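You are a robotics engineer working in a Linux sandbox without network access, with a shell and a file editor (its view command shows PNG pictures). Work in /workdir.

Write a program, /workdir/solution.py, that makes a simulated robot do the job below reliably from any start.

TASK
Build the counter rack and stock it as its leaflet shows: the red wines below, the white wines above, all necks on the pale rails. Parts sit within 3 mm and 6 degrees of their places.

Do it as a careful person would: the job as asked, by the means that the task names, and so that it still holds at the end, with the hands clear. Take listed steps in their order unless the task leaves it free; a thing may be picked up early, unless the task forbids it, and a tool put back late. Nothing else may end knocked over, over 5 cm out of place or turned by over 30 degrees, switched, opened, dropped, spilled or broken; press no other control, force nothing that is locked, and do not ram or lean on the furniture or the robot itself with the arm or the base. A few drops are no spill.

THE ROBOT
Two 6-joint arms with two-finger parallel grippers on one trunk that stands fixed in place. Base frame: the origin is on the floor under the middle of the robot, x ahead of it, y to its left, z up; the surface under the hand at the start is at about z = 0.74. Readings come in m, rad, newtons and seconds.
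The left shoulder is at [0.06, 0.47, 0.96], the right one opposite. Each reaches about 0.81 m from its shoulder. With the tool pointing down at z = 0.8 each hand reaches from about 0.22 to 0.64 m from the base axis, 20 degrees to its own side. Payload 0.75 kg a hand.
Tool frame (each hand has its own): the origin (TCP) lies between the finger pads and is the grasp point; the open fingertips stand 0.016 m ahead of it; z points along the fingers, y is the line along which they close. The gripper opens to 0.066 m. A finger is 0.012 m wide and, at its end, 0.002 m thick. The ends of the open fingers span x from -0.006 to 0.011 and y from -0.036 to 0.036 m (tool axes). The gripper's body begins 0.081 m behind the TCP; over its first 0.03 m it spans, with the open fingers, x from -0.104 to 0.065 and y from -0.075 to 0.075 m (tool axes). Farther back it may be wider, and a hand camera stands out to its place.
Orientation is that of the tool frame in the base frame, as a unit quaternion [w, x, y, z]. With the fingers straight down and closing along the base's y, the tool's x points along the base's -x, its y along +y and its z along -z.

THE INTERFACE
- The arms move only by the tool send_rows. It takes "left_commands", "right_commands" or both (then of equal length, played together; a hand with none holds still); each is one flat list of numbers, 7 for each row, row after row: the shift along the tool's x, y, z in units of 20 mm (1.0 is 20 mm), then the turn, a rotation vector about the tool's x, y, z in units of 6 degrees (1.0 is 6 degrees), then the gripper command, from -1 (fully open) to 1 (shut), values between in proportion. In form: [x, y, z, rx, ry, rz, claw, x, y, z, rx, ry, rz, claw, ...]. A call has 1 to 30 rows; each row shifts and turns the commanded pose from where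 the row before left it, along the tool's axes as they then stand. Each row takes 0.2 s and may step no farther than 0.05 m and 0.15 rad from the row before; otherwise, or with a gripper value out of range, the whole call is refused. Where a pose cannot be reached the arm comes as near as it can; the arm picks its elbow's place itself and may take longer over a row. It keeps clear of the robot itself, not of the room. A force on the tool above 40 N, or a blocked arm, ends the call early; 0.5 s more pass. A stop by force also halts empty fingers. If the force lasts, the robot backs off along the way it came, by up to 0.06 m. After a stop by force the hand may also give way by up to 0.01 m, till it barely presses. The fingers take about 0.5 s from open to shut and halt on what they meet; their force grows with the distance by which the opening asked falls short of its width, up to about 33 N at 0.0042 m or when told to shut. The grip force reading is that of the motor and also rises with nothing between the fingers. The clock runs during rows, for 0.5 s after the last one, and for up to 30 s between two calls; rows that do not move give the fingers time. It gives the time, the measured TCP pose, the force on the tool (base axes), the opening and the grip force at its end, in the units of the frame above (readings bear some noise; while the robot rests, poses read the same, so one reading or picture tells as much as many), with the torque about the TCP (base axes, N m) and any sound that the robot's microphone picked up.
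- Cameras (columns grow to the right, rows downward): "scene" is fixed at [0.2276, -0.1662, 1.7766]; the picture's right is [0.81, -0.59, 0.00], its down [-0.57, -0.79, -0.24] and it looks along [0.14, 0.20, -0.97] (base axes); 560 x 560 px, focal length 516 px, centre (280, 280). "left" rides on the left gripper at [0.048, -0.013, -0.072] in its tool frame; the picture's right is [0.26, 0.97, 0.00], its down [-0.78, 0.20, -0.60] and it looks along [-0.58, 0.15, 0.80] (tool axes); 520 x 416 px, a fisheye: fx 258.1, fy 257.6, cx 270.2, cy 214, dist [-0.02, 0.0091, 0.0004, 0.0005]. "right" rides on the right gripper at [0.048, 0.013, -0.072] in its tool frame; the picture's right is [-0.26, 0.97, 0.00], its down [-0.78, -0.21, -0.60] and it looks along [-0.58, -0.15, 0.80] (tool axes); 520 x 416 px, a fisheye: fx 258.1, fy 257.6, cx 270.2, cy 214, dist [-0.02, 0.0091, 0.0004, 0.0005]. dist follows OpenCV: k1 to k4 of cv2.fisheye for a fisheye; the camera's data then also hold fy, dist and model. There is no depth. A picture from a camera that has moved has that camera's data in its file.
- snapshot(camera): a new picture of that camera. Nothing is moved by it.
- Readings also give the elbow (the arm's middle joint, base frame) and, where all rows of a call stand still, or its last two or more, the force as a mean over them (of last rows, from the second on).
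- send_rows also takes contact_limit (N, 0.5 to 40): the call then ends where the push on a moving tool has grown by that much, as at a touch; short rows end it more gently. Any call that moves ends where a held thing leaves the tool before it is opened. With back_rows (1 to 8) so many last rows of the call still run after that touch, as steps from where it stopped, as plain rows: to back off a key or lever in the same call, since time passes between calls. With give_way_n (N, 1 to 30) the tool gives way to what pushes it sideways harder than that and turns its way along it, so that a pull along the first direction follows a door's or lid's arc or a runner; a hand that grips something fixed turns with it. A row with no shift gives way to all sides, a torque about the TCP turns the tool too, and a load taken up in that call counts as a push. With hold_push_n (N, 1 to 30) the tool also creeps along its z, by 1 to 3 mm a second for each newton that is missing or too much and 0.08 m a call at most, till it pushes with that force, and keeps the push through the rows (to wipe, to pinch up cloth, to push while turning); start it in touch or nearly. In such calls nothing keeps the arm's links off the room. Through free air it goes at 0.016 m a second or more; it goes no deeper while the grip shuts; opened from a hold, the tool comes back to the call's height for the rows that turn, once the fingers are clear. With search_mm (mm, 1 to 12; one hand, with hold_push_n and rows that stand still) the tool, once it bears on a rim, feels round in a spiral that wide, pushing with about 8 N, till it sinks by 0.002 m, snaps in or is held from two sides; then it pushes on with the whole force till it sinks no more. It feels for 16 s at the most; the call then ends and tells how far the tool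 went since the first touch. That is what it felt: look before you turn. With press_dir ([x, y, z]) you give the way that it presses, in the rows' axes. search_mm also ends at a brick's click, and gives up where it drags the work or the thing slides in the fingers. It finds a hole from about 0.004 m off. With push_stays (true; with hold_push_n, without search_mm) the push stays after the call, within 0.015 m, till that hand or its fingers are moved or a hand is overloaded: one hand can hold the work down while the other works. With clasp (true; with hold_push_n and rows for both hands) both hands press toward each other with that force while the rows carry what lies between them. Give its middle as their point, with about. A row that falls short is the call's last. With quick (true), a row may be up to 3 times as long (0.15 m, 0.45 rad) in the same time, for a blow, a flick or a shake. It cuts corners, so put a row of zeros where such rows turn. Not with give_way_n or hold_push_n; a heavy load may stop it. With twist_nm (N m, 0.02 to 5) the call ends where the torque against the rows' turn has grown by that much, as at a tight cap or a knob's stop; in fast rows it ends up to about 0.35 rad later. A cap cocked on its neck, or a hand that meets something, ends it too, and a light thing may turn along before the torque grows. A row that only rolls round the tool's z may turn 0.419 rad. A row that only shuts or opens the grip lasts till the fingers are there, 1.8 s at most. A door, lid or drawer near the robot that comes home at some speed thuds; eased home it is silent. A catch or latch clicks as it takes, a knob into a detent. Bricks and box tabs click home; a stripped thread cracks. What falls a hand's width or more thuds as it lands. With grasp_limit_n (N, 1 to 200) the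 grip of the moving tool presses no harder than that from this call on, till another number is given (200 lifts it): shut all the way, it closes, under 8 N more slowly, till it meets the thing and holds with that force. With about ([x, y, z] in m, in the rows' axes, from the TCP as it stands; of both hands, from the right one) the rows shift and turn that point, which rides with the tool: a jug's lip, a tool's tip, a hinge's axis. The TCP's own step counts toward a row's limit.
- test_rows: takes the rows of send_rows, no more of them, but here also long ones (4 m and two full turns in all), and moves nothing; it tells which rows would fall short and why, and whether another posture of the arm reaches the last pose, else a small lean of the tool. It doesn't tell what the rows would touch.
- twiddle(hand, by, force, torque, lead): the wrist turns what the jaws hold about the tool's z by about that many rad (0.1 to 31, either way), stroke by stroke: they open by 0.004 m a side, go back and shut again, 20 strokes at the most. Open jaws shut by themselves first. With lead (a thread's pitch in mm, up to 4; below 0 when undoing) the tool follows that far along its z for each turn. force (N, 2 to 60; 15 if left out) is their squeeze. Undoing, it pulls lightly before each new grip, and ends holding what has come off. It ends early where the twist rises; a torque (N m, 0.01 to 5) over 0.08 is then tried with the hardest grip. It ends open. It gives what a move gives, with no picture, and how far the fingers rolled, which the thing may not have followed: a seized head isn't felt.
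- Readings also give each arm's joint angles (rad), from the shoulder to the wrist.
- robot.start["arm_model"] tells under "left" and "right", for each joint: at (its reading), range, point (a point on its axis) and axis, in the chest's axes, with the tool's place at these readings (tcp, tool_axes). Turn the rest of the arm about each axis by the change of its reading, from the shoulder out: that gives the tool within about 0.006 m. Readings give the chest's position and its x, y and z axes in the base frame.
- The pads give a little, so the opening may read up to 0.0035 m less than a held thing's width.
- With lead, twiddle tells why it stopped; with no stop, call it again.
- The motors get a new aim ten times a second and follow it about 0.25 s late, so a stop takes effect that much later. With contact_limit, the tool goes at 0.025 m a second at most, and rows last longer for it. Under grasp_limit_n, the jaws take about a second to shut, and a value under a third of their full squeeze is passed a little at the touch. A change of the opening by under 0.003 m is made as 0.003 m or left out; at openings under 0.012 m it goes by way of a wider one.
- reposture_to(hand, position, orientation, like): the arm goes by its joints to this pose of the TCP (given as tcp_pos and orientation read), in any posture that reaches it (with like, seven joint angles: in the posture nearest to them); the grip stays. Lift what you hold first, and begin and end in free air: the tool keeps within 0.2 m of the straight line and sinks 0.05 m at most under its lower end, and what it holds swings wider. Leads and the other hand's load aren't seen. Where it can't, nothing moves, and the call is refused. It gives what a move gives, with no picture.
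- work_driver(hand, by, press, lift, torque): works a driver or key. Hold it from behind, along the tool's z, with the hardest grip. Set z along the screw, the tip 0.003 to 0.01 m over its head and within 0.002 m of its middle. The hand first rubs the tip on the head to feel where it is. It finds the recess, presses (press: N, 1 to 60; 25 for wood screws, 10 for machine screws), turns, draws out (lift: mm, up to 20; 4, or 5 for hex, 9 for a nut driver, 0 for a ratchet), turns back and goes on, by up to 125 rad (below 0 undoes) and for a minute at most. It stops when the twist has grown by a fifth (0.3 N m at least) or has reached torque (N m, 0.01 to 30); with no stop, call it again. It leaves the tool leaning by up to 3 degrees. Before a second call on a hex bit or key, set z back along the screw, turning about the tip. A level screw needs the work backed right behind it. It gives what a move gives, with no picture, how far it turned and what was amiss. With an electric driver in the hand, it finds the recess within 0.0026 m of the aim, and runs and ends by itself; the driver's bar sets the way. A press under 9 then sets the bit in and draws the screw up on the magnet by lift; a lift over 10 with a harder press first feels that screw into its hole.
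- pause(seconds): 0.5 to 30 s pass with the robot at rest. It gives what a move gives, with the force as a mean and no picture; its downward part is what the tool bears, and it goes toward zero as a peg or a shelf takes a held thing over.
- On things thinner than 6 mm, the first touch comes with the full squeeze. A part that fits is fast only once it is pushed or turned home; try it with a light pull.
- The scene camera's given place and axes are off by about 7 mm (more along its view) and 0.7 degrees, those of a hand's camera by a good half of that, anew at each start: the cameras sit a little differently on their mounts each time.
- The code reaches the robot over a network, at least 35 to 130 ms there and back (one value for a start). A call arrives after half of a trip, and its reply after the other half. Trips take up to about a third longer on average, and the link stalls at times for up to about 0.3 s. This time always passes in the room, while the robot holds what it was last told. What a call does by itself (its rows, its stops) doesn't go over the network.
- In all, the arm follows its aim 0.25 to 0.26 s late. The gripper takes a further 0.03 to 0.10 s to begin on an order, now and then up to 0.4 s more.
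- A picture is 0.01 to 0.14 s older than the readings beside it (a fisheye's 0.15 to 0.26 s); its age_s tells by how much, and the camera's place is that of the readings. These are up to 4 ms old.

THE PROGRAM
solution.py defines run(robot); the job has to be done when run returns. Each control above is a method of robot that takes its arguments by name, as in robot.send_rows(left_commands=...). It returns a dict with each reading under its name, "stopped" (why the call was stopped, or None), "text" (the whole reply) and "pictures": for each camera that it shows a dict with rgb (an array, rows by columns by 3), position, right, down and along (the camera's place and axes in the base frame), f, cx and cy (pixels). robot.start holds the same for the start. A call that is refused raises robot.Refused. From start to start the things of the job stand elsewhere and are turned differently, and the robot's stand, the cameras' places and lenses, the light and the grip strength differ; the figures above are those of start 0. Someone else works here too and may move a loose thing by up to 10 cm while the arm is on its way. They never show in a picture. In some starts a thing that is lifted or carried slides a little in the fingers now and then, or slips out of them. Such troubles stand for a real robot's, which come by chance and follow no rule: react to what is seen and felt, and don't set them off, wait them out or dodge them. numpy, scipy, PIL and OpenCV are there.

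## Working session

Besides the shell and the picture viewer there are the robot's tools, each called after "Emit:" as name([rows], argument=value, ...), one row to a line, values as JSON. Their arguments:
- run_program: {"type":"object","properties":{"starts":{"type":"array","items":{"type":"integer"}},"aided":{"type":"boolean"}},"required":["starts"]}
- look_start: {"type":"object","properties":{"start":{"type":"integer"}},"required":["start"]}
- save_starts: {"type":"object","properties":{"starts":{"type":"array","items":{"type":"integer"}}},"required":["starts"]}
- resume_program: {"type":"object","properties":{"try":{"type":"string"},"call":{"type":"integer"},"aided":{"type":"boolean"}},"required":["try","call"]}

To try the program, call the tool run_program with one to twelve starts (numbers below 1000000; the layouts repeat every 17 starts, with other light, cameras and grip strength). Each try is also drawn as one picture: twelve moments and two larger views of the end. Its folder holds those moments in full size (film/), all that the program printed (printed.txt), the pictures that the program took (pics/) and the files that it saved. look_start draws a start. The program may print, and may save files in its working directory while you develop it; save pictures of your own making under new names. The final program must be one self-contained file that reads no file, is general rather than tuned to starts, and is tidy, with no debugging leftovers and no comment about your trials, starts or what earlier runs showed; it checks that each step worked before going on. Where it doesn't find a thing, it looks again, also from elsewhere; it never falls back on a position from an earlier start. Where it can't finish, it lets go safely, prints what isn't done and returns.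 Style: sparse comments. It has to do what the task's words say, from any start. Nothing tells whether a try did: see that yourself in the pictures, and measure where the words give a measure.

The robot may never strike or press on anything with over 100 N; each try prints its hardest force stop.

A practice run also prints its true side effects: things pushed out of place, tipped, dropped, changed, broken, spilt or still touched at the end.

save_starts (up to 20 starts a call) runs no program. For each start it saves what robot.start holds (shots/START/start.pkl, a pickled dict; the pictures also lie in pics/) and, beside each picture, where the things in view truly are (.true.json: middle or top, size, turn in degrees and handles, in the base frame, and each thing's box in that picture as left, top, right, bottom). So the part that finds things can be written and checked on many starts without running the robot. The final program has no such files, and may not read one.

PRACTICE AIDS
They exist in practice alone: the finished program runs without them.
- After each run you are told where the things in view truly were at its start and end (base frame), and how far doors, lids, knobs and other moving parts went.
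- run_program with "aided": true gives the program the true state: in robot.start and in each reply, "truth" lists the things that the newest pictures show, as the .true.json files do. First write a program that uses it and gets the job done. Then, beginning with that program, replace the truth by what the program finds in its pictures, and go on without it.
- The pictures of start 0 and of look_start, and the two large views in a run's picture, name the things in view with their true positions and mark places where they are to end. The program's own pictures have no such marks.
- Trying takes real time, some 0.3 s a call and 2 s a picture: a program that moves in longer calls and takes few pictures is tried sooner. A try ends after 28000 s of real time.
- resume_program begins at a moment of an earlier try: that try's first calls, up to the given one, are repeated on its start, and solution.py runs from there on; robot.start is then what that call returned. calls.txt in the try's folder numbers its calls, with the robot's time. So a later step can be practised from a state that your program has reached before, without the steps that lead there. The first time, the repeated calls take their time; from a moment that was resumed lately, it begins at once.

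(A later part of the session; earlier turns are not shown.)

```bash
cd /workdir; cat > dev/lib0.py <<'EOF'
import numpy as np, pickle, os, sys, time
from scipy.spatial.transform import Rotation as Rot
np.set_printoptions(precision=4,suppress=True,linewidth=170)
SIDE={'left':-1,'right':1}
def rx(a): c,s=np.cos(a),np.sin(a); return np.array([[1,0,0],[0,c,-s],[0,s,c]])
def ry(a): c,s=np.cos(a),np.sin(a); return np.array([[c,0,s],[0,1,0],[-s,0,c]])
def rz(a): c,s=np.cos(a),np.sin(a); return np.array([[c,-s,0],[s,c,0],[0,0,1]])
def shoulder(h): return np.array([0.06,-0.47*SIDE[h],0.96])
LO=np.array([-3.054,-1.815,0.035,-3.054,-1.833,-3.054]);HI=np.array([3.054,1.2217,3.107,3.054,2.199,3.054])
def fk(h,q):
    A=rz(q[0])@ry(q[1]);B=A@ry(q[2]);R=B@rz(q[3])@ry(q[4])@rz(q[5])
    return shoulder(h)+A@[0.0595,0,0.3]+B[:,2]*0.3+R[:,2]*0.1998,R
def ik(h,p,R):
    w=p-R[:,2]*0.1998-shoulder(h)
    q0=np.arctan2(w[1],w[0]);r=np.hypot(w[0],w[1]);d=np.hypot(r,w[2])
    a=np.hypot(0.0595,0.3);off=np.arctan2(0.0595,0.3)
    c=(d*d-a*a-0.09)/(2*a*0.3)
    if abs(c)>1: return None
    e=np.arccos(c)
    q1=np.arctan2(r,w[2])-np.arctan2(0.3*np.sin(e),a+0.3*np.cos(e))-off
    q2=e+off
    M=(rz(q0)@ry(q1+q2)).T@R
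    q4=np.arccos(np.clip(M[2,2],-1,1));q3=np.arctan2(M[1,2],M[0,2]);q5=np.arctan2(M[2,1],-M[2,0])
    return np.array([q0,q1,q2,q3,q4,q5])
def pose(r, h):
    w,x,y,z = r[h+'_orientation']
    return np.array(r[h+'_tcp_pos']), Rot.from_quat([x,y,z,w]).as_matrix()
def joints(r,h):
    j=r[h+'_joint angles'];s=SIDE[h]
    return np.array([s*j[0],j[1],j[3],s*j[4],j[5],s*j[6]])
DOWN = np.diag([-1.,1,-1])
def tool(az=0,tilt=0,roll=0):
    "tool leaning towards azimuth az by tilt, rolled about own z (deg)"
    return rz(np.radians(az))@ry(-np.radians(tilt))@DOWN@rz(np.radians(roll))
def rows(p0,R0,p1,R1,g,step=0.03,turn=0.12,n=1):
    rv = Rot.from_matrix(R0.T@R1).as_rotvec()
    n = int(max(n,np.ceil(np.linalg.norm(p1-p0)/step),np.ceil(np.linalg.norm(rv)/turn)))
    out=[];R=R0
    for i in range(n):
        out += list(R.T@(p1-p0)/n/0.02)+list(rv/n/np.radians(6))+[g]
        R = R@Rot.from_rotvec(rv/n).as_matrix()
    return [float(v) for v in out]
class Rig:
    def __init__(s,robot):
        s.robot=robot;s.r=robot.start;s.log=[]
        s.cmd={h:pose(s.r,h) for h in SIDE};s.g={h:-1. for h in SIDE}
    def note(s,tag,h,r,**k):
        s.log.append(dict(tag=tag,h=h,cmd=s.cmd.get(h),g=s.g.get(h),r={a:b for a,b in r.items() if a not in('text','pictures')},**k))
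    def go(s,h,p,R,g=None,tag='',step=0.03,n=1,extra=0,**kw):
        p=np.array(p,float)
        if g is not None: s.g[h]=g
        rr=rows(*s.cmd[h],p,R,s.g[h],step=step,n=n)+[0,0,0,0,0,0,s.g[h]]*extra
        for i in range(0,len(rr),210):
            s.r=s.robot.send_rows(**{h+'_commands':rr[i:i+210]},**kw)
        s.cmd[h]=(p,R);s.note(tag,h,s.r)
        if s.r['stopped']: print('STOP',tag,s.r['stopped'])
        return s.r
    def goq(s,h,q,**k): return s.go(h,*fk(h,q),**k)
    def snap(s,c,tag=''):
        r=s.robot.snapshot(camera=c)
        s.note(tag,c,s.r,pic=r['pictures'][c],truth=r.get('truth'))
        return r['pictures'][c]
    def save(s): pickle.dump(s.log,open('log.pkl','wb'))
EOF
cat > solution.py <<'EOF'
import sys; sys.path.insert(0,'/workdir/dev')
from lib0 import *
def run(robot):
    g=Rig(robot)
    try:
        g.go('left',[0.3,0.5,1.05],tool(0,0)); g.go('right',[0.3,-0.5,1.05],tool(0,0))
        g.snap('scene')
        h='right'
        V=[([0.36,-0.1,0.92],tool(0,0)),([0.33,-0.09,0.86],tool(0,0)),([0.42,-0.09,0.86],tool(0,0)),([0.42,-0.03,0.88],tool(50,15)),([0.37,-0.05,0.88],tool(60,20)),
           ([0.35,-0.08,0.86],tool(90,35)),([0.30,-0.0,0.86],tool(50,25,50)),([0.3,-0.25,0.88],tool(0,0)),([0.38,-0.29,0.88],tool(0,0)),
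           ([0.44,-0.39,0.88],tool(0,0)),([0.47,-0.39,0.85],tool(10,15)),([0.46,-0.42,0.84],tool(60,40)),([0.46,-0.42,0.80],tool(60,40)),([0.46,-0.42,0.88],tool(60,40)),
           ([0.54,-0.15,0.88],tool(-18,10)),([0.52,-0.15,0.84],tool(-18,25)),([0.5,-0.06,0.87],tool(50,30)),([0.3,-0.5,1.05],tool(0,0))]
        for i,(p,R) in enumerate(V):
            print(i,ik(h,np.array(p),R))
            g.go(h,p,R,extra=1); g.snap(h,str(i))
        h='left'
        V=[([0.36,0.1,0.92],tool(0,0)),([0.37,0.05,0.88],tool(-50,15)),([0.3,0.25,0.88],tool(0,0)),([0.38,0.29,0.88],tool(0,0)),([0.51,0.125,0.88],tool(0,10)),([0.49,0.125,0.85],tool(0,25)),([0.35,0.2,0.88],tool(-90,30)),([0.3,0.5,1.05],tool(0,0))]
        for i,(p,R) in enumerate(V):
            print(i,ik(h,np.array(p),R))
            g.go(h,p,R,extra=1); g.snap(h,str(i))
        for gg in (-0.5,0,0.5,1):
            g.go(h,p,R,g=gg,extra=3); g.snap(h,'grip'); print(gg,g.r['left_grip_width'])
    finally: g.save()
EOF
```

```text
(no output)
```

Emit:
run_program(starts=[0], aided=true)

```text
start 0: the program ran to its end; ended at 73 s after 63 calls; force stops 0; side effects: none; picture: runs/003_start0/film.png
truly, at the start (base frame, m): brass rack post middle [0.272, 0.117, 0.785], turned -86.0 degrees; brass rack post middle [0.485, -0.369, 0.785], turned 18.0 degrees; brass rack post middle [0.582, 0.113, 0.775], turned 65.0 degrees; brass rack post middle [0.529, -0.013, 0.785], turned 148.0 degrees; pale neck rail middle [0.565, -0.146, 0.764], turned -108.0 degrees; dark body rail middle [0.534, 0.125, 0.764], turned -90.0 degrees; sealed red quarter bottle middle [0.365, 0.245, 0.775], turned 90.0 degrees; sealed red quarter bottle middle [0.365, 0.333, 0.775], turned 90.0 degrees; sealed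 white quarter bottle middle [0.365, -0.245, 0.775], turned 90.0 degrees; sealed white quarter bottle middle [0.365, -0.333, 0.775], turned 90.0 degrees; bottle rack base middle [0.369, 0.0, 0.77], turned -90.0 degrees; counter rack work board middle [0.409, 0.0, 0.751], turned -90.0 degrees
truly, at the end (base frame, m): brass rack post middle [0.272, 0.117, 0.785], turned -86.0 degrees; brass rack post middle [0.485, -0.369, 0.785], turned 18.0 degrees; brass rack post middle [0.582, 0.113, 0.775], turned 65.0 degrees; brass rack post middle [0.529, -0.013, 0.785], turned 148.0 degrees; pale neck rail middle [0.565, -0.146, 0.764], turned -108.0 degrees; dark body rail middle [0.534, 0.125, 0.764], turned -90.0 degrees; sealed red quarter bottle middle [0.365, 0.245, 0.775], turned 90.0 degrees; sealed red quarter bottle middle [0.365, 0.333, 0.775], turned 90.0 degrees; sealed white quarter bottle middle [0.365, -0.245, 0.775], turned 90.0 degrees; sealed white quarter bottle middle [0.365, -0.333, 0.775], turned 90.0 degrees; chocolate carton middle [0.334, 0.745, 0.75], turned -90.0 degrees; sealed tea tin middle [0.454, 0.745, 0.751], turned -90.0 degrees
0 [0.8895 0.4649 1.3817 0.     1.295  0.8895]
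1 [0.953  0.5065 1.526  0.     1.109  0.953 ]
2 [0.8124 0.696  1.1875 0.     1.2581 0.8124]
3 [ 0.8863  0.656   1.2141 -0.0042  1.0097  0.0154]
4 [ 0.9181  0.4588  1.5783  0.064   0.7591 -0.1679]
5 [ 0.7596  0.3891  1.8733  0.8318  0.5977 -1.4485]
6 [ 1.1411  0.4778  1.6475 -0.199   0.603   1.2816]
7 [0.7419 0.0751 2.1181 0.     0.9484 0.7419]
8 [0.5124 0.1916 1.9551 0.     0.9949 0.5124]
9 [0.2075 0.2508 1.867  0.     1.0238 0.2075]
10 [ 0.1953  0.2615  2.0013 -0.0093  0.6171  0.0276]
11 [-0.1803  0.3233  2.1342  1.0891  0.7519 -2.0838]
12 [-0.1803  0.4372  2.1403  1.2124  0.7028 -2.2487]
13 [-0.1803  0.221   2.1095  0.9795  0.817  -1.9292]
14 [ 0.637   0.8171  0.9048 -0.1464  1.3203  0.9804]
15 [ 0.7391  0.7153  1.2903 -0.464   0.9626  1.2885]
16 [ 0.7258  0.6449  1.3409  0.1227  0.6405 -0.226 ]
17 [-0.1244 -0.3864  1.9922  0.      1.5358 -0.1244]
0 [-0.8895  0.4649  1.3817  0.      1.295  -0.8895]
1 [-0.9418  0.5006  1.4877  0.023   0.8922 -0.0812]
2 [-0.7419  0.0751  2.1181  0.      0.9484 -0.7419]
3 [-0.5124  0.1916  1.9551  0.      0.9949 -0.5124]
4 [-0.6932  0.7431  1.0423  0.1183  1.2236 -0.7261]
5 [-0.7846  0.6183  1.4338  0.4221  0.8166 -1.0338]
6 [-0.5305  0.1615  2.1104 -0.7131  0.7198  1.5521]
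7 [ 0.1244 -0.3864  1.9922  0.      1.5358  0.1244]
-0.5 0.05
0 0.033
0.5 0.017
1 0.0
```

```bash
cd /workdir; cat > dev/sheet.py <<'EOF'
import sys,pickle,cv2,numpy as np
def sheet(ims,out,cols=3,scale=1,labels=None):
    ims=[cv2.resize(i,None,fx=scale,fy=scale,interpolation=cv2.INTER_CUBIC) if scale!=1 else i.copy() for i in ims]
    H=max(i.shape[0] for i in ims);W=max(i.shape[1] for i in ims)
    rows=(len(ims)+cols-1)//cols
    o=np.zeros((rows*H,cols*W,3),np.uint8)
    for k,i in enumerate(ims):
        if labels: cv2.putText(i,str(labels[k]),(4,16),0,0.55,(255,255,0),2)
        o[k//cols*H:k//cols*H+i.shape[0],k%cols*W:k%cols*W+i.shape[1]]=i
    cv2.imwrite(out,o[...,::-1])
if __name__=='__main__':
    L=[e for e in pickle.load(open(sys.argv[1]+'/log.pkl','rb')) if 'pic' in e]
    idx=eval(sys.argv[2]);cols=int(sys.argv[3]);sc=float(sys.argv[4])
    sheet([L[i]['pic']['rgb'] for i in idx],'/workdir/v/a.png',cols,sc,[f"{i} {L[i]['tag']}" for i in idx])
EOF
python3 dev/sheet.py runs/003_start0 "range(1,13)" 4 0.9
```

```text
(no output)
```

View /workdir/v/a.png

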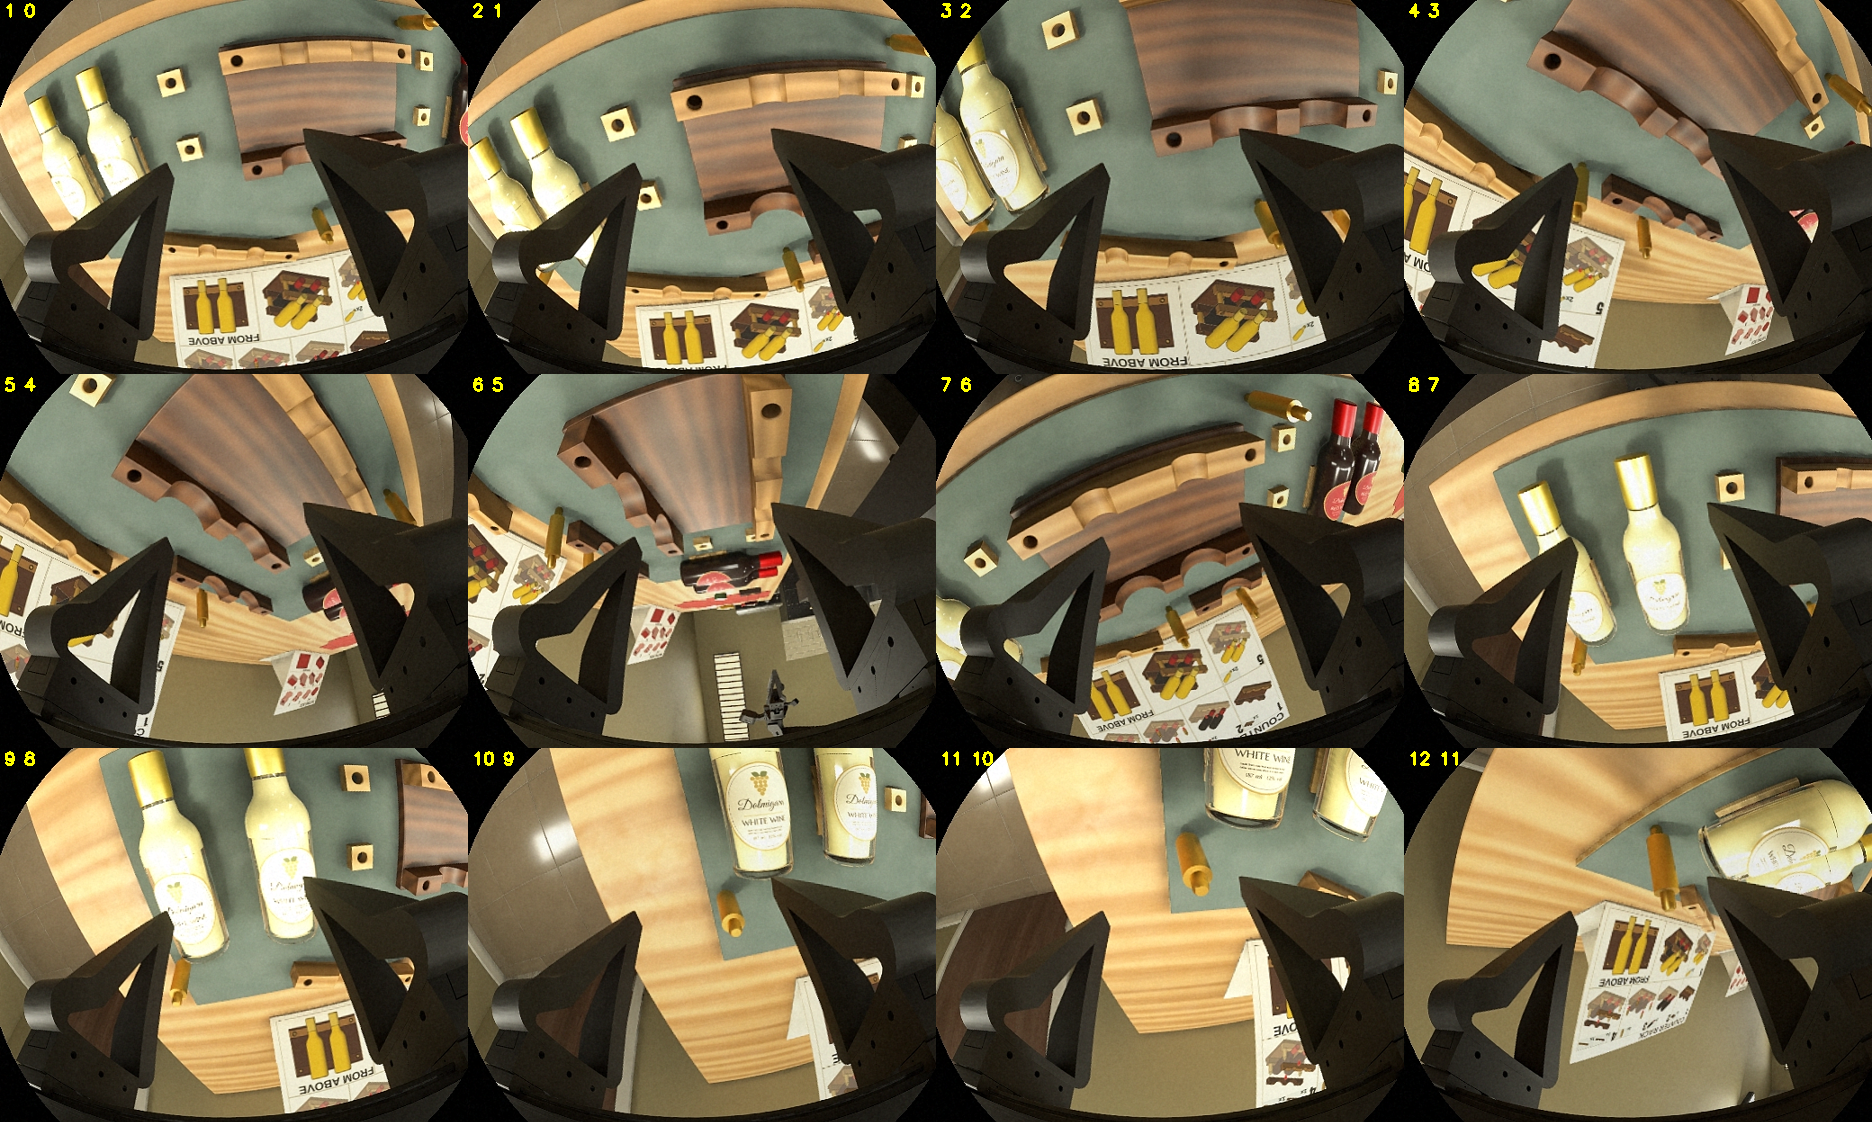

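```bash
cd /workdir; python3 dev/sheet.py runs/003_start0 "[13,16,24,6]" 2 1.7
```

```text
(no output)
```

View /workdir/v/a.png

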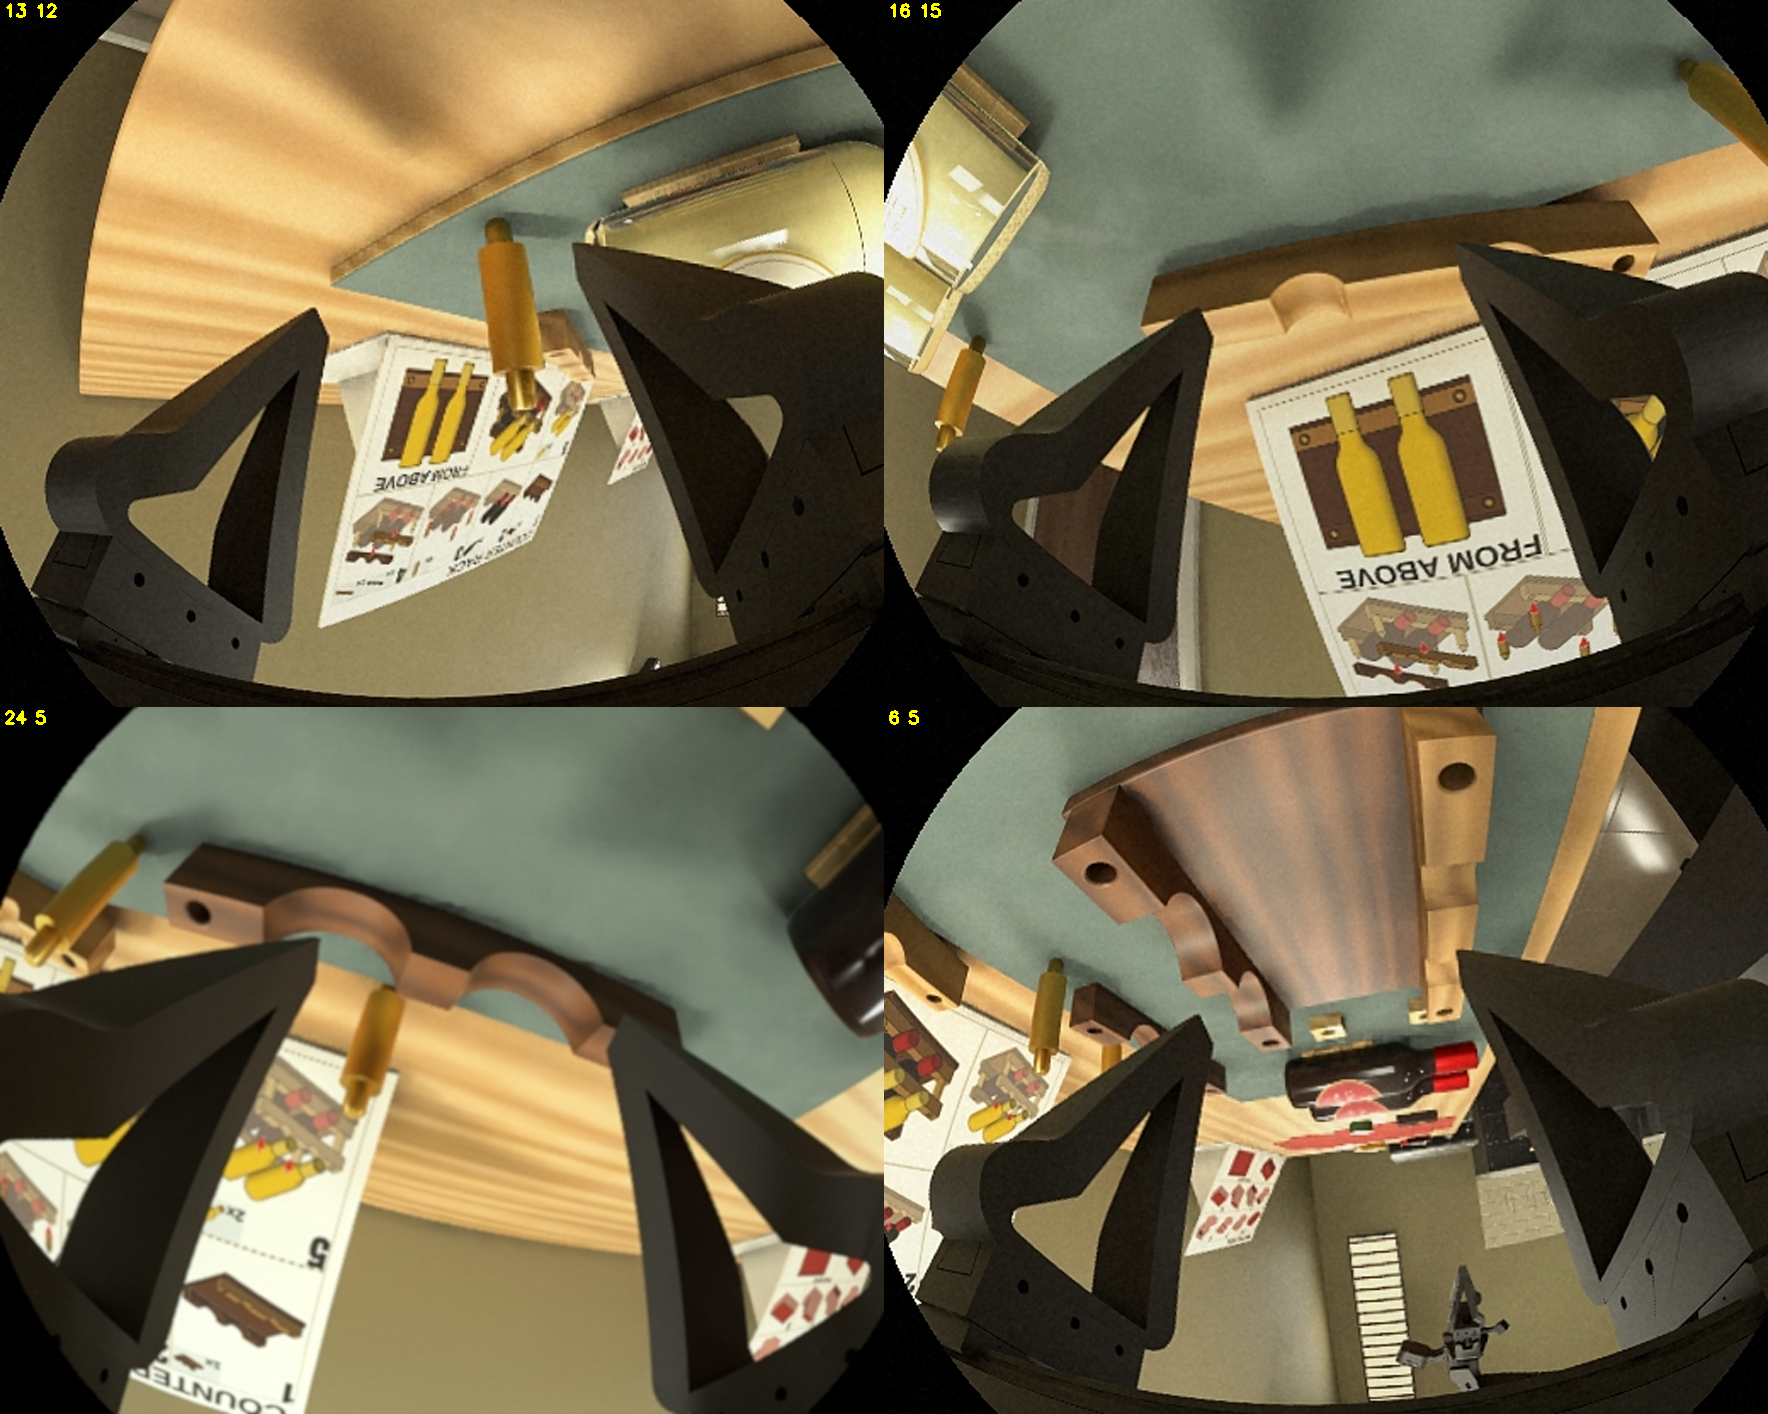

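```bash
cd /workdir; cat > dev/cam.py <<'EOF'
import numpy as np, cv2
from scipy.spatial.transform import Rotation as Rot
class Cam:
    def __init__(s,pic):
        s.rgb=pic['rgb'];s.C=np.array(pic['position'],float)
        u,_,v=np.linalg.svd(np.array([pic['right'],pic['down'],pic['along']],float));s.M=u@v
        s.f=np.array([pic['f'],pic.get('fy',pic['f'])],float);s.c=np.array([pic['cx'],pic['cy']],float)
        s.k=np.array(pic['dist'],float) if pic.get('model')=='fisheye' else None
    def pix(s,Q):
        if s.k is None: return Q[...,:2]/Q[...,2:]*s.f+s.c
        r=np.hypot(Q[...,0],Q[...,1])+1e-12;t=np.arctan2(r,Q[...,2]);t2=t*t;k=s.k
        return Q[...,:2]*(t*(1+t2*(k[0]+t2*(k[1]+t2*(k[2]+t2*k[3]))))/r)[...,None]*s.f+s.c
    def project(s,P): return s.pix((np.asarray(P,float)-s.C)@s.M.T)
    def rays(s,uv):
        m=(np.asarray(uv,float)-s.c)/s.f
        if s.k is None: d=np.concatenate([m,np.ones(m.shape[:-1]+(1,))],-1);d/=np.linalg.norm(d,axis=-1,keepdims=True)
        else:
            r=np.linalg.norm(m,axis=-1)+1e-12;t=r.copy();k=s.k
            for _ in range(5): t2=t*t;t=r/(1+t2*(k[0]+t2*(k[1]+t2*(k[2]+t2*k[3]))))
            d=np.concatenate([m*(np.sin(t)/r)[...,None],np.cos(t)[...,None]],-1)
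        return d@s.M
    def onplane(s,uv,z):
        d=s.rays(uv);return s.C+d*((z-s.C[2])/d[...,2])[...,None]
EOF
cat > dev/t1.py <<'EOF'
import sys;sys.path.insert(0,'dev')
from cam import *;import pickle
L=[e for e in pickle.load(open('runs/003_start0/log.pkl','rb')) if 'pic' in e]
c=Cam(L[0]['pic'])
res=0.0005
X,Y=np.meshgrid(np.arange(0.62,0.22,-res),np.arange(0.42,-0.42,-res),indexing='ij')
uv=c.project(np.stack([X,Y,X*0+0.78],-1)).astype(np.float32)
o=cv2.remap(c.rgb,uv[...,0],uv[...,1],cv2.INTER_CUBIC)
for x in np.arange(0.25,0.62,0.05):
    cv2.line(o,(0,int((0.62-x)/res)),(20,int((0.62-x)/res)),(255,255,255),1);cv2.putText(o,'%.2f'%x,(22,int((0.62-x)/res)),0,0.5,(255,255,255))
cv2.imwrite('v/a.png',o[...,::-1])
g=c.rgb.astype(np.float32).sum(2)
bh=cv2.morphologyEx(g,cv2.MORPH_BLACKHAT,cv2.getStructuringElement(cv2.MORPH_ELLIPSE,(9,9)))
n,lab,st,cen=cv2.connectedComponentsWithStats(((bh>130)&(g<130)).astype(np.uint8))
for i in range(1,n):
    p=c.onplane(cen[i],0.79)
    if 8<st[i,4]<40 and abs(p[1])<0.3 and 0.28<p[0]<0.62: print(cen[i].round(1),st[i,4],p.round(4)[:2],c.onplane(cen[i],0.778).round(4)[:2],c.onplane(cen[i],0.762).round(4)[:2])
EOF
python3 dev/t1.py
```

```text
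[288.9 172.6] 17 [0.5226 0.211 ] [0.5262 0.2156] [0.531  0.2217]
[186.8 230.6] 25 [0.2801 0.2286] [0.2808 0.2334] [0.2816 0.2398]
[252.8 229.7] 12 [0.3895 0.1521] [0.3915 0.156 ] [0.3941 0.1612]
[339.6 235.9] 19 [0.5238 0.0389] [0.5274 0.0414] [0.5322 0.0447]
[283.  243.8] 19 [0.4214 0.0921] [0.4238 0.0953] [0.4269 0.0995]
[221.8 251. ] 11 [0.3132 0.1515] [0.3143 0.1554] [0.3157 0.1605]
[391.  256.4] 17 [ 0.5808 -0.0554] [ 0.5851 -0.054 ] [ 0.5909 -0.0522]
[303.7 281.8] 36 [0.4084 0.0046] [0.4106 0.0067] [0.4135 0.0095]
[237.  275.7] 17 [0.3088 0.0917] [0.3098 0.0948] [0.3111 0.099 ]
[336.3 312.6] 13 [ 0.4231 -0.0821] [ 0.4255 -0.0811] [ 0.4287 -0.0798]
[414.4 337.5] 11 [ 0.5152 -0.2084] [ 0.5187 -0.209 ] [ 0.5233 -0.2096]
[418.2 341. ] 13 [ 0.5168 -0.2178] [ 0.5203 -0.2185] [ 0.525  -0.2193]
[423.5 338.2] 20 [ 0.5286 -0.2197] [ 0.5322 -0.2203] [ 0.5371 -0.2212]
[289.3 347.1] 18 [ 0.3097 -0.0828] [ 0.3107 -0.0818] [ 0.312  -0.0804]
[345.4 351.6] 14 [ 0.3914 -0.1522] [ 0.3934 -0.152 ] [ 0.396  -0.1518]
[339.9 356. ] 9 [ 0.3778 -0.1528] [ 0.3796 -0.1526] [ 0.3821 -0.1524]
[313.3 375.4] 19 [ 0.315  -0.1524] [ 0.3161 -0.1522] [ 0.3175 -0.152 ]
```

View /workdir/v/a.png

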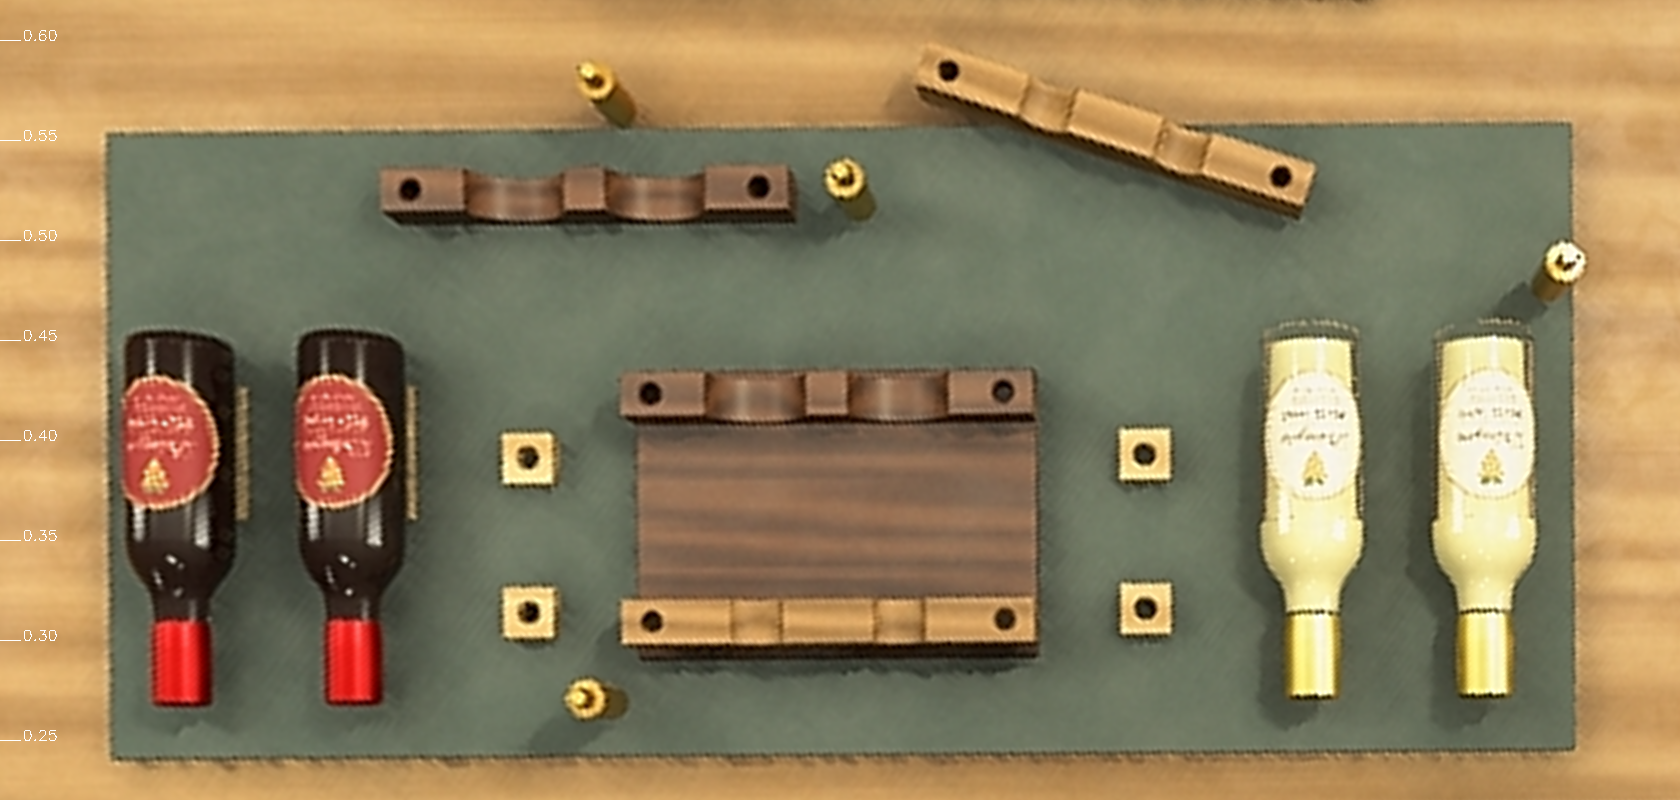

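```bash
cd /workdir; cat > dev/t2.py <<'EOF'
import sys;sys.path.insert(0,'dev')
from lib0 import *
L=[e for e in pickle.load(open('runs/003_start0/log.pkl','rb')) if 'pic' not in e]
prev={}
for e in L:
    h=e['h'];qc=ik(h,*e['cmd']);qm=joints(e['r'],h);p,R=pose(e['r'],h)
    pf,Rf=fk(h,qm)
    d=qc-prev.get(h,qc);prev[h]=qc
    print(h[0],'dq',np.round(d,2),'err',np.round((qm-qc)*1000).astype(int),'dp',np.round((p-e['cmd'][0])*1000,1),'fk',np.round((pf-p)*1000,1))
EOF
python3 dev/t2.py
```

```text
l dq [0. 0. 0. 0. 0. 0.] err [ 7  7  1 -9 -5  9] dp [ 1.9 -0.1 -2. ] fk [-0.4  0.1 -0. ]
r dq [0. 0. 0. 0. 0. 0.] err [ -9   9   8  12  -2 -10] dp [-0.4  0.8 -4.9] fk [-0.  -0.4  0.3]
r dq [ 1.01  0.85 -0.61  0.   -0.24  1.01] err [ -2 -13  16   5  -5  -8] dp [-1.5 -2.4  1.2] fk [-0.3 -0.1  0.2]
r dq [ 0.06  0.04  0.14  0.   -0.19  0.06] err [  0 -11  -2   3   3  -4] dp [0.5 1.4 6.1] fk [-0.3 -0.2 -0.6]
r dq [-0.14  0.19 -0.34  0.    0.15 -0.14] err [  1 -10  16   3  -7   0] dp [-2.6 -0.6  0.8] fk [ 0.3 -0.6 -0.3]
r dq [ 0.07 -0.04  0.03 -0.   -0.25 -0.8 ] err [  1  30 -10  -1   8   4] dp [ -0.3  -1.  -13.8] fk [-0.7  0.1 -0.3]
r dq [ 0.03 -0.2   0.36  0.07 -0.25 -0.18] err [  2  30 -16 -10   7   9] dp [  1.3   0.6 -11.3] fk [-0.2  0.3  0.4]
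r dq [-0.16 -0.07  0.29  0.77 -0.16 -1.28] err [  3  19 -12 -10   1  10] dp [ 0.8  2.  -5.6] fk [-0.5 -0.3 -0.3]
r dq [ 0.38  0.09 -0.23 -1.03  0.01  2.73] err [ -5 -10  11  -2  -1  -1] dp [ 1.4 -3.7  1.5] fk [0.2 0.2 0.2]
r dq [-0.4  -0.4   0.47  0.2   0.35 -0.54] err [-4 11 -6  5 -6 -5] dp [ 2.   1.4 -2.3] fk [0.3 0.1 0.2]
r dq [-0.23  0.12 -0.16  0.    0.05 -0.23] err [ 1 -5  8  7 -7 -2] dp [-1.7  0.6  0.1] fk [ 0.   0.1 -0.4]
r dq [-0.3   0.06 -0.09  0.    0.03 -0.3 ] err [  6  -1   9  12 -10  -1] dp [-2.1  3.4 -1.9] fk [ 0.1  0.4 -0.1]
r dq [-0.01  0.01  0.13 -0.01 -0.41 -0.18] err [  6   0 -15  16  11  -4] dp [3.1 5.  4.1] fk [-0.3 -0.1 -0.5]
r dq [-0.38  0.06  0.13  1.1   0.13 -2.11] err [11  2  9 19  2 -2] dp [-2.5  5.7 -0.7] fk [ 0.1  0.6 -0.4]
r dq [ 0.    0.11  0.01  0.12 -0.05 -0.16] err [ 9 -4  3 15  9 -2] dp [0.1 5.6 3.1] fk [-0.2  0.1 -0.3]
r dq [ 0.   -0.22 -0.03 -0.23  0.11  0.32] err [ 11  20  19  26  -7 -19] dp [ -6.1   6.2 -11.1] fk [0.3 0.5 0.3]
r dq [ 0.82  0.6  -1.2  -1.13  0.5   2.91] err [ -3   0   1  10   3 -13] dp [-0.2 -0.9 -0.7] fk [-0.7  0.5  0. ]
r dq [ 0.1  -0.1   0.39 -0.32 -0.36  0.31] err [ -1  32 -19  17  14 -16] dp [ -1.6  -0.2 -13. ] fk [-0.2  0.1 -0. ]
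r dq [-0.01 -0.07  0.05  0.59 -0.32 -1.51] err [ 2  8 -1  3  8  1] dp [-2.7  0.3 -5.7] fk [ 0.1 -0.1  0.5]
r dq [-0.85 -1.03  0.65 -0.12  0.9   0.1 ] err [-12   6  19  17  -2 -16] dp [-3.   0.9 -6.5] fk [ 0.   0.1 -0.6]
l dq [-1.01  0.85 -0.61  0.   -0.24 -1.01] err [-5 -4  6  3 -3 -3] dp [-1.4 -0.4  0.6] fk [-0.5  0.2 -0.6]
l dq [-0.05  0.04  0.11  0.02 -0.4   0.81] err [  0   0 -18   7  12  -8] dp [ 2.8 -2.5  5.6] fk [-0.1  0.5 -0.6]
l dq [ 0.2  -0.43  0.63 -0.02  0.06 -0.66] err [ -2  16 -10   0  -7   7] dp [ 2.4 -3.3 -2.6] fk [ 0.1  0.1 -0.2]
l dq [ 0.23  0.12 -0.16  0.    0.05  0.23] err [ -5 -16  14   0  -5  -1] dp [-2.9 -0.1  1.9] fk [-0.4  0.   0.3]
l dq [-0.18  0.55 -0.91  0.12  0.23 -0.21] err [-2 -8 14 -1 -6  0] dp [-2.2 -0.2  1.2] fk [-0.   0.3 -0.9]
l dq [-0.09 -0.12  0.39  0.3  -0.41 -0.31] err [-2 30 -8  2  3 -3] dp [ -1.4   0.3 -13.4] fk [-0.2  0.1 -0.4]
l dq [ 0.25 -0.46  0.68 -1.14 -0.1   2.59] err [ -4  15 -10   8   1  -6] dp [ 1.1 -1.9 -2.8] fk [-0.   0.5 -0.5]
l dq [ 0.65 -0.55 -0.12  0.71  0.82 -1.43] err [ 17 -10  24 -19 -11  21] dp [-3.3 -0.5 -4.4] fk [-0.4  0.2 -0.4]
l dq [0. 0. 0. 0. 0. 0.] err [ 17 -10  22 -14 -11  21] dp [-3.3  0.9 -4.5] fk [-0.1 -0.1  0.3]
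l dq [0. 0. 0. 0. 0. 0.] err [ 17 -10  20 -14  -5  21] dp [-3.7  0.8 -3.6] fk [-0.5 -0.1  0. ]
l dq [0. 0. 0. 0. 0. 0.] err [ 17 -10  20 -16  -5  21] dp [-3.6  0.3 -3.5] fk [-0.5 -0.  -0.1]
l dq [0. 0. 0. 0. 0. 0.] err [ 17  -8  17 -16  -4  21] dp [-3.5  0.3 -3.2] fk [-0.  0.  0.]
```

```bash
cd /workdir; cat > solution.py <<'EOF'
import sys; sys.path.insert(0,'/workdir/dev')
from lib0 import *
def run(robot):
    g=Rig(robot)
    try:
        g.go('left',[0.3,0.5,1.05],tool(0,0)); g.go('right',[0.3,-0.5,1.05],tool(0,0))
        g.snap('scene')
        b=[t for t in robot.start['truth'] if 'base' in t['name']][0]['centre']
        for h,p,R in (('right',[b[0]-0.02,b[1]-0.07,0.89],tool(20,10)),('left',[b[0]-0.04,b[1]+0.1,0.89],tool(-40,20))):
            q0=ik(h,np.array(p),R);g.goq(h,q0,extra=2)
            seq=list(range(0,10))+list(range(10,-10,-1))+list(range(-10,11))
            for k in seq:
                g.goq(h,q0+k*0.004*np.array([1,1.3,1.3,1.5,1,1.5]),tag='sweep');g.snap(h,'sweep')
            for i in range(3):
                g.r=robot.pause(seconds=1.0);g.note('pause',h,g.r)
            rng=np.random.default_rng(0)
            for i in range(25):
                g.goq(h,q0+rng.normal(size=6)*0.03,tag='rand');g.snap(h,'rand')
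                g.r=robot.pause(seconds=0.6);g.note('pause',h,g.r)
            g.go(h,[0.3,-0.5*SIDE[h],1.05],tool(0,0))
    finally: g.save()
EOF
```

```text
(no output)
```

Emit:
run_program(starts=[0,12], aided=true)

```text
start 0: the program ran to its end; ended at 216 s after 367 calls; force stops 0; side effects: none; picture: runs/004_start0/film.png
truly, at the start (base frame, m): brass rack post middle [0.272, 0.117, 0.785], turned -86.0 degrees; brass rack post middle [0.485, -0.369, 0.785], turned 18.0 degrees; brass rack post middle [0.582, 0.113, 0.775], turned 65.0 degrees; brass rack post middle [0.529, -0.013, 0.785], turned 148.0 degrees; pale neck rail middle [0.565, -0.146, 0.764], turned -108.0 degrees; dark body rail middle [0.534, 0.125, 0.764], turned -90.0 degrees; sealed red quarter bottle middle [0.365, 0.245, 0.775], turned 90.0 degrees; sealed red quarter bottle middle [0.365, 0.333, 0.775], turned 90.0 degrees; sealed white quarter bottle middle [0.365, -0.245, 0.775], turned 90.0 degrees; sealed white quarter bottle middle [0.365, -0.333, 0.775], turned 90.0 degrees; bottle rack base middle [0.369, 0.0, 0.77], turned -90.0 degrees; counter rack work board middle [0.409, 0.0, 0.751], turned -90.0 degrees
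truly, at the end (base frame, m): brass rack post middle [0.272, 0.117, 0.785], turned -86.0 degrees; brass rack post middle [0.485, -0.369, 0.785], turned 18.0 degrees; brass rack post middle [0.582, 0.113, 0.775], turned 65.0 degrees; brass rack post middle [0.529, -0.013, 0.785], turned 148.0 degrees; pale neck rail middle [0.565, -0.146, 0.764], turned -108.0 degrees; dark body rail middle [0.534, 0.125, 0.764], turned -90.0 degrees; sealed red quarter bottle middle [0.365, 0.245, 0.775], turned 90.0 degrees; sealed red quarter bottle middle [0.365, 0.333, 0.775], turned 90.0 degrees; sealed white quarter bottle middle [0.365, -0.245, 0.775], turned 90.0 degrees; sealed white quarter bottle middle [0.365, -0.333, 0.775], turned 90.0 degrees; chocolate carton middle [0.334, 0.745, 0.75], turned -90.0 degrees; sealed tea tin middle [0.454, 0.745, 0.751], turned -90.0 degrees

start 12: the program ran to its end; ended at 223 s after 367 calls; force stops 0; side effects: none; picture: runs/004_start12/film.png
truly, at the start (base frame, m): brass rack post middle [0.493, 0.134, 0.785], turned -129.0 degrees; brass rack post middle [0.421, -0.176, 0.785], turned 143.0 degrees; brass rack post middle [0.573, 0.14, 0.785], turned -174.0 degrees; brass rack post middle [0.26, 0.026, 0.785], turned -124.0 degrees; pale neck rail middle [0.534, -0.125, 0.764], turned -90.0 degrees; dark body rail middle [0.534, 0.125, 0.764], turned -90.0 degrees; sealed red quarter bottle middle [0.365, 0.245, 0.775], turned 90.0 degrees; sealed red quarter bottle middle [0.365, 0.333, 0.775], turned 90.0 degrees; sealed white quarter bottle middle [0.365, -0.245, 0.775], turned 90.0 degrees; sealed white quarter bottle middle [0.365, -0.333, 0.775], turned 90.0 degrees; bottle rack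 base middle [0.369, 0.0, 0.77], turned -90.0 degrees; counter rack work board middle [0.409, 0.0, 0.751], turned -90.0 degrees
truly, at the end (base frame, m): brass rack post middle [0.493, 0.134, 0.785], turned -129.0 degrees; brass rack post middle [0.421, -0.176, 0.785], turned 143.0 degrees; brass rack post middle [0.573, 0.14, 0.785], turned -174.0 degrees; brass rack post middle [0.26, 0.026, 0.785], turned -124.0 degrees; pale neck rail middle [0.534, -0.125, 0.764], turned -90.0 degrees; dark body rail middle [0.534, 0.125, 0.764], turned -90.0 degrees; sealed red quarter bottle middle [0.365, 0.245, 0.775], turned 90.0 degrees; sealed red quarter bottle middle [0.365, 0.333, 0.775], turned 90.0 degrees; sealed white quarter bottle middle [0.365, -0.245, 0.775], turned 90.0 degrees; sealed white quarter bottle middle [0.365, -0.333, 0.775], turned 90.0 degrees; chocolate carton middle [0.334, 0.745, 0.75], turned -90.0 degrees
```

```bash
cd /workdir; cat > dev/plot.py <<'EOF'
import numpy as np,cv2
COL=[(220,0,0),(0,150,0),(0,0,220),(200,120,0),(150,0,150),(0,150,150)]
def plot(series,title='',w=300,h=220,line=True):
    im=np.full((h,w,3),255,np.uint8)
    X=np.concatenate([np.asarray(s[0],float) for s in series]);Y=np.concatenate([np.asarray(s[1],float) for s in series])
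    x0,x1,y0,y1=X.min(),X.max()+1e-9,Y.min(),Y.max()+1e-9
    f=lambda x,y:(int(35+(x-x0)/(x1-x0)*(w-45)),int(h-18-(y-y0)/(y1-y0)*(h-38)))
    if y0<0<y1: cv2.line(im,f(x0,0),f(x1,0),(190,190,190))
    if x0<0<x1: cv2.line(im,f(0,y0),f(0,y1),(190,190,190))
    for k,(x,y) in enumerate(series):
        P=[f(a,b) for a,b in zip(x,y)]
        for i,p in enumerate(P):
            cv2.circle(im,p,2,COL[k%6],-1)
            if i and line: cv2.line(im,P[i-1],p,COL[k%6])
    for t,p in (('%.3g'%y1,(0,24)),('%.3g'%y0,(0,h-18)),('%.3g'%x0,(30,h-4)),('%.3g'%x1,(w-45,h-4)),(title,(60,12))): cv2.putText(im,t,p,0,0.38,(0,0,0))
    return im
EOF
cat > dev/t3.py <<'EOF'
import sys;sys.path.insert(0,'dev')
from lib0 import *;from plot import plot;from sheet import sheet
ims=[]
for run in ('004_start0','004_start12'):
  LL=[e for e in pickle.load(open(f'runs/{run}/log.pkl','rb')) if 'pic' not in e]
  for h in ('right','left'):
    L=[e for e in LL if e['h']==h and e['tag']=='sweep']
    qc=np.array([ik(h,*e['cmd']) for e in L]);qm=np.array([joints(e['r'],h) for e in L])
    L2=[e for e in LL if e['h']==h and e['tag']=='rand'];L3=[e for e in LL if e['h']==h and e['tag']=='pause'][3:]
    qc2=np.array([ik(h,*e['cmd']) for e in L2]);qm2=np.array([joints(e['r'],h) for e in L2]);qm3=np.array([joints(e['r'],h) for e in L3])
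    print('creep',np.abs(qm3-qm2).mean(0)*1000,np.abs(qm3-qm2).max(0)*1000)
    for j in range(6):
        ims.append(plot([((qc[:,j]-qc[0,j])*1000,(qm-qc)[:,j]*1000)],f'{run} {h} j{j} err v cmd'))
    if h=='right':
      for j in range(6):
        ims.append(plot([((qc2[1:,j]-qm3[:-1,j])*1000,(qm2-qc2)[1:,j]*1000),((qc2[1:,j]-qm3[:-1,j])*1000,(qm3-qc2)[1:,j]*1000)],f'{run} {h} j{j} rand',line=False))
sheet(ims,'v/a.png',6)
EOF
python3 dev/t3.py
```

```text
creep [0.   0.6  0.64 0.96 0.68 0.4 ] [0. 2. 2. 3. 7. 6.]
creep [0.24 0.72 0.52 1.6  0.92 0.32] [2. 4. 4. 8. 4. 4.]
creep [0.04 0.68 1.44 1.28 1.4  0.32] [ 1.  7. 11.  5. 12.  2.]
creep [0.   0.8  0.92 1.28 1.36 1.36] [0. 4. 3. 6. 5. 7.]
```

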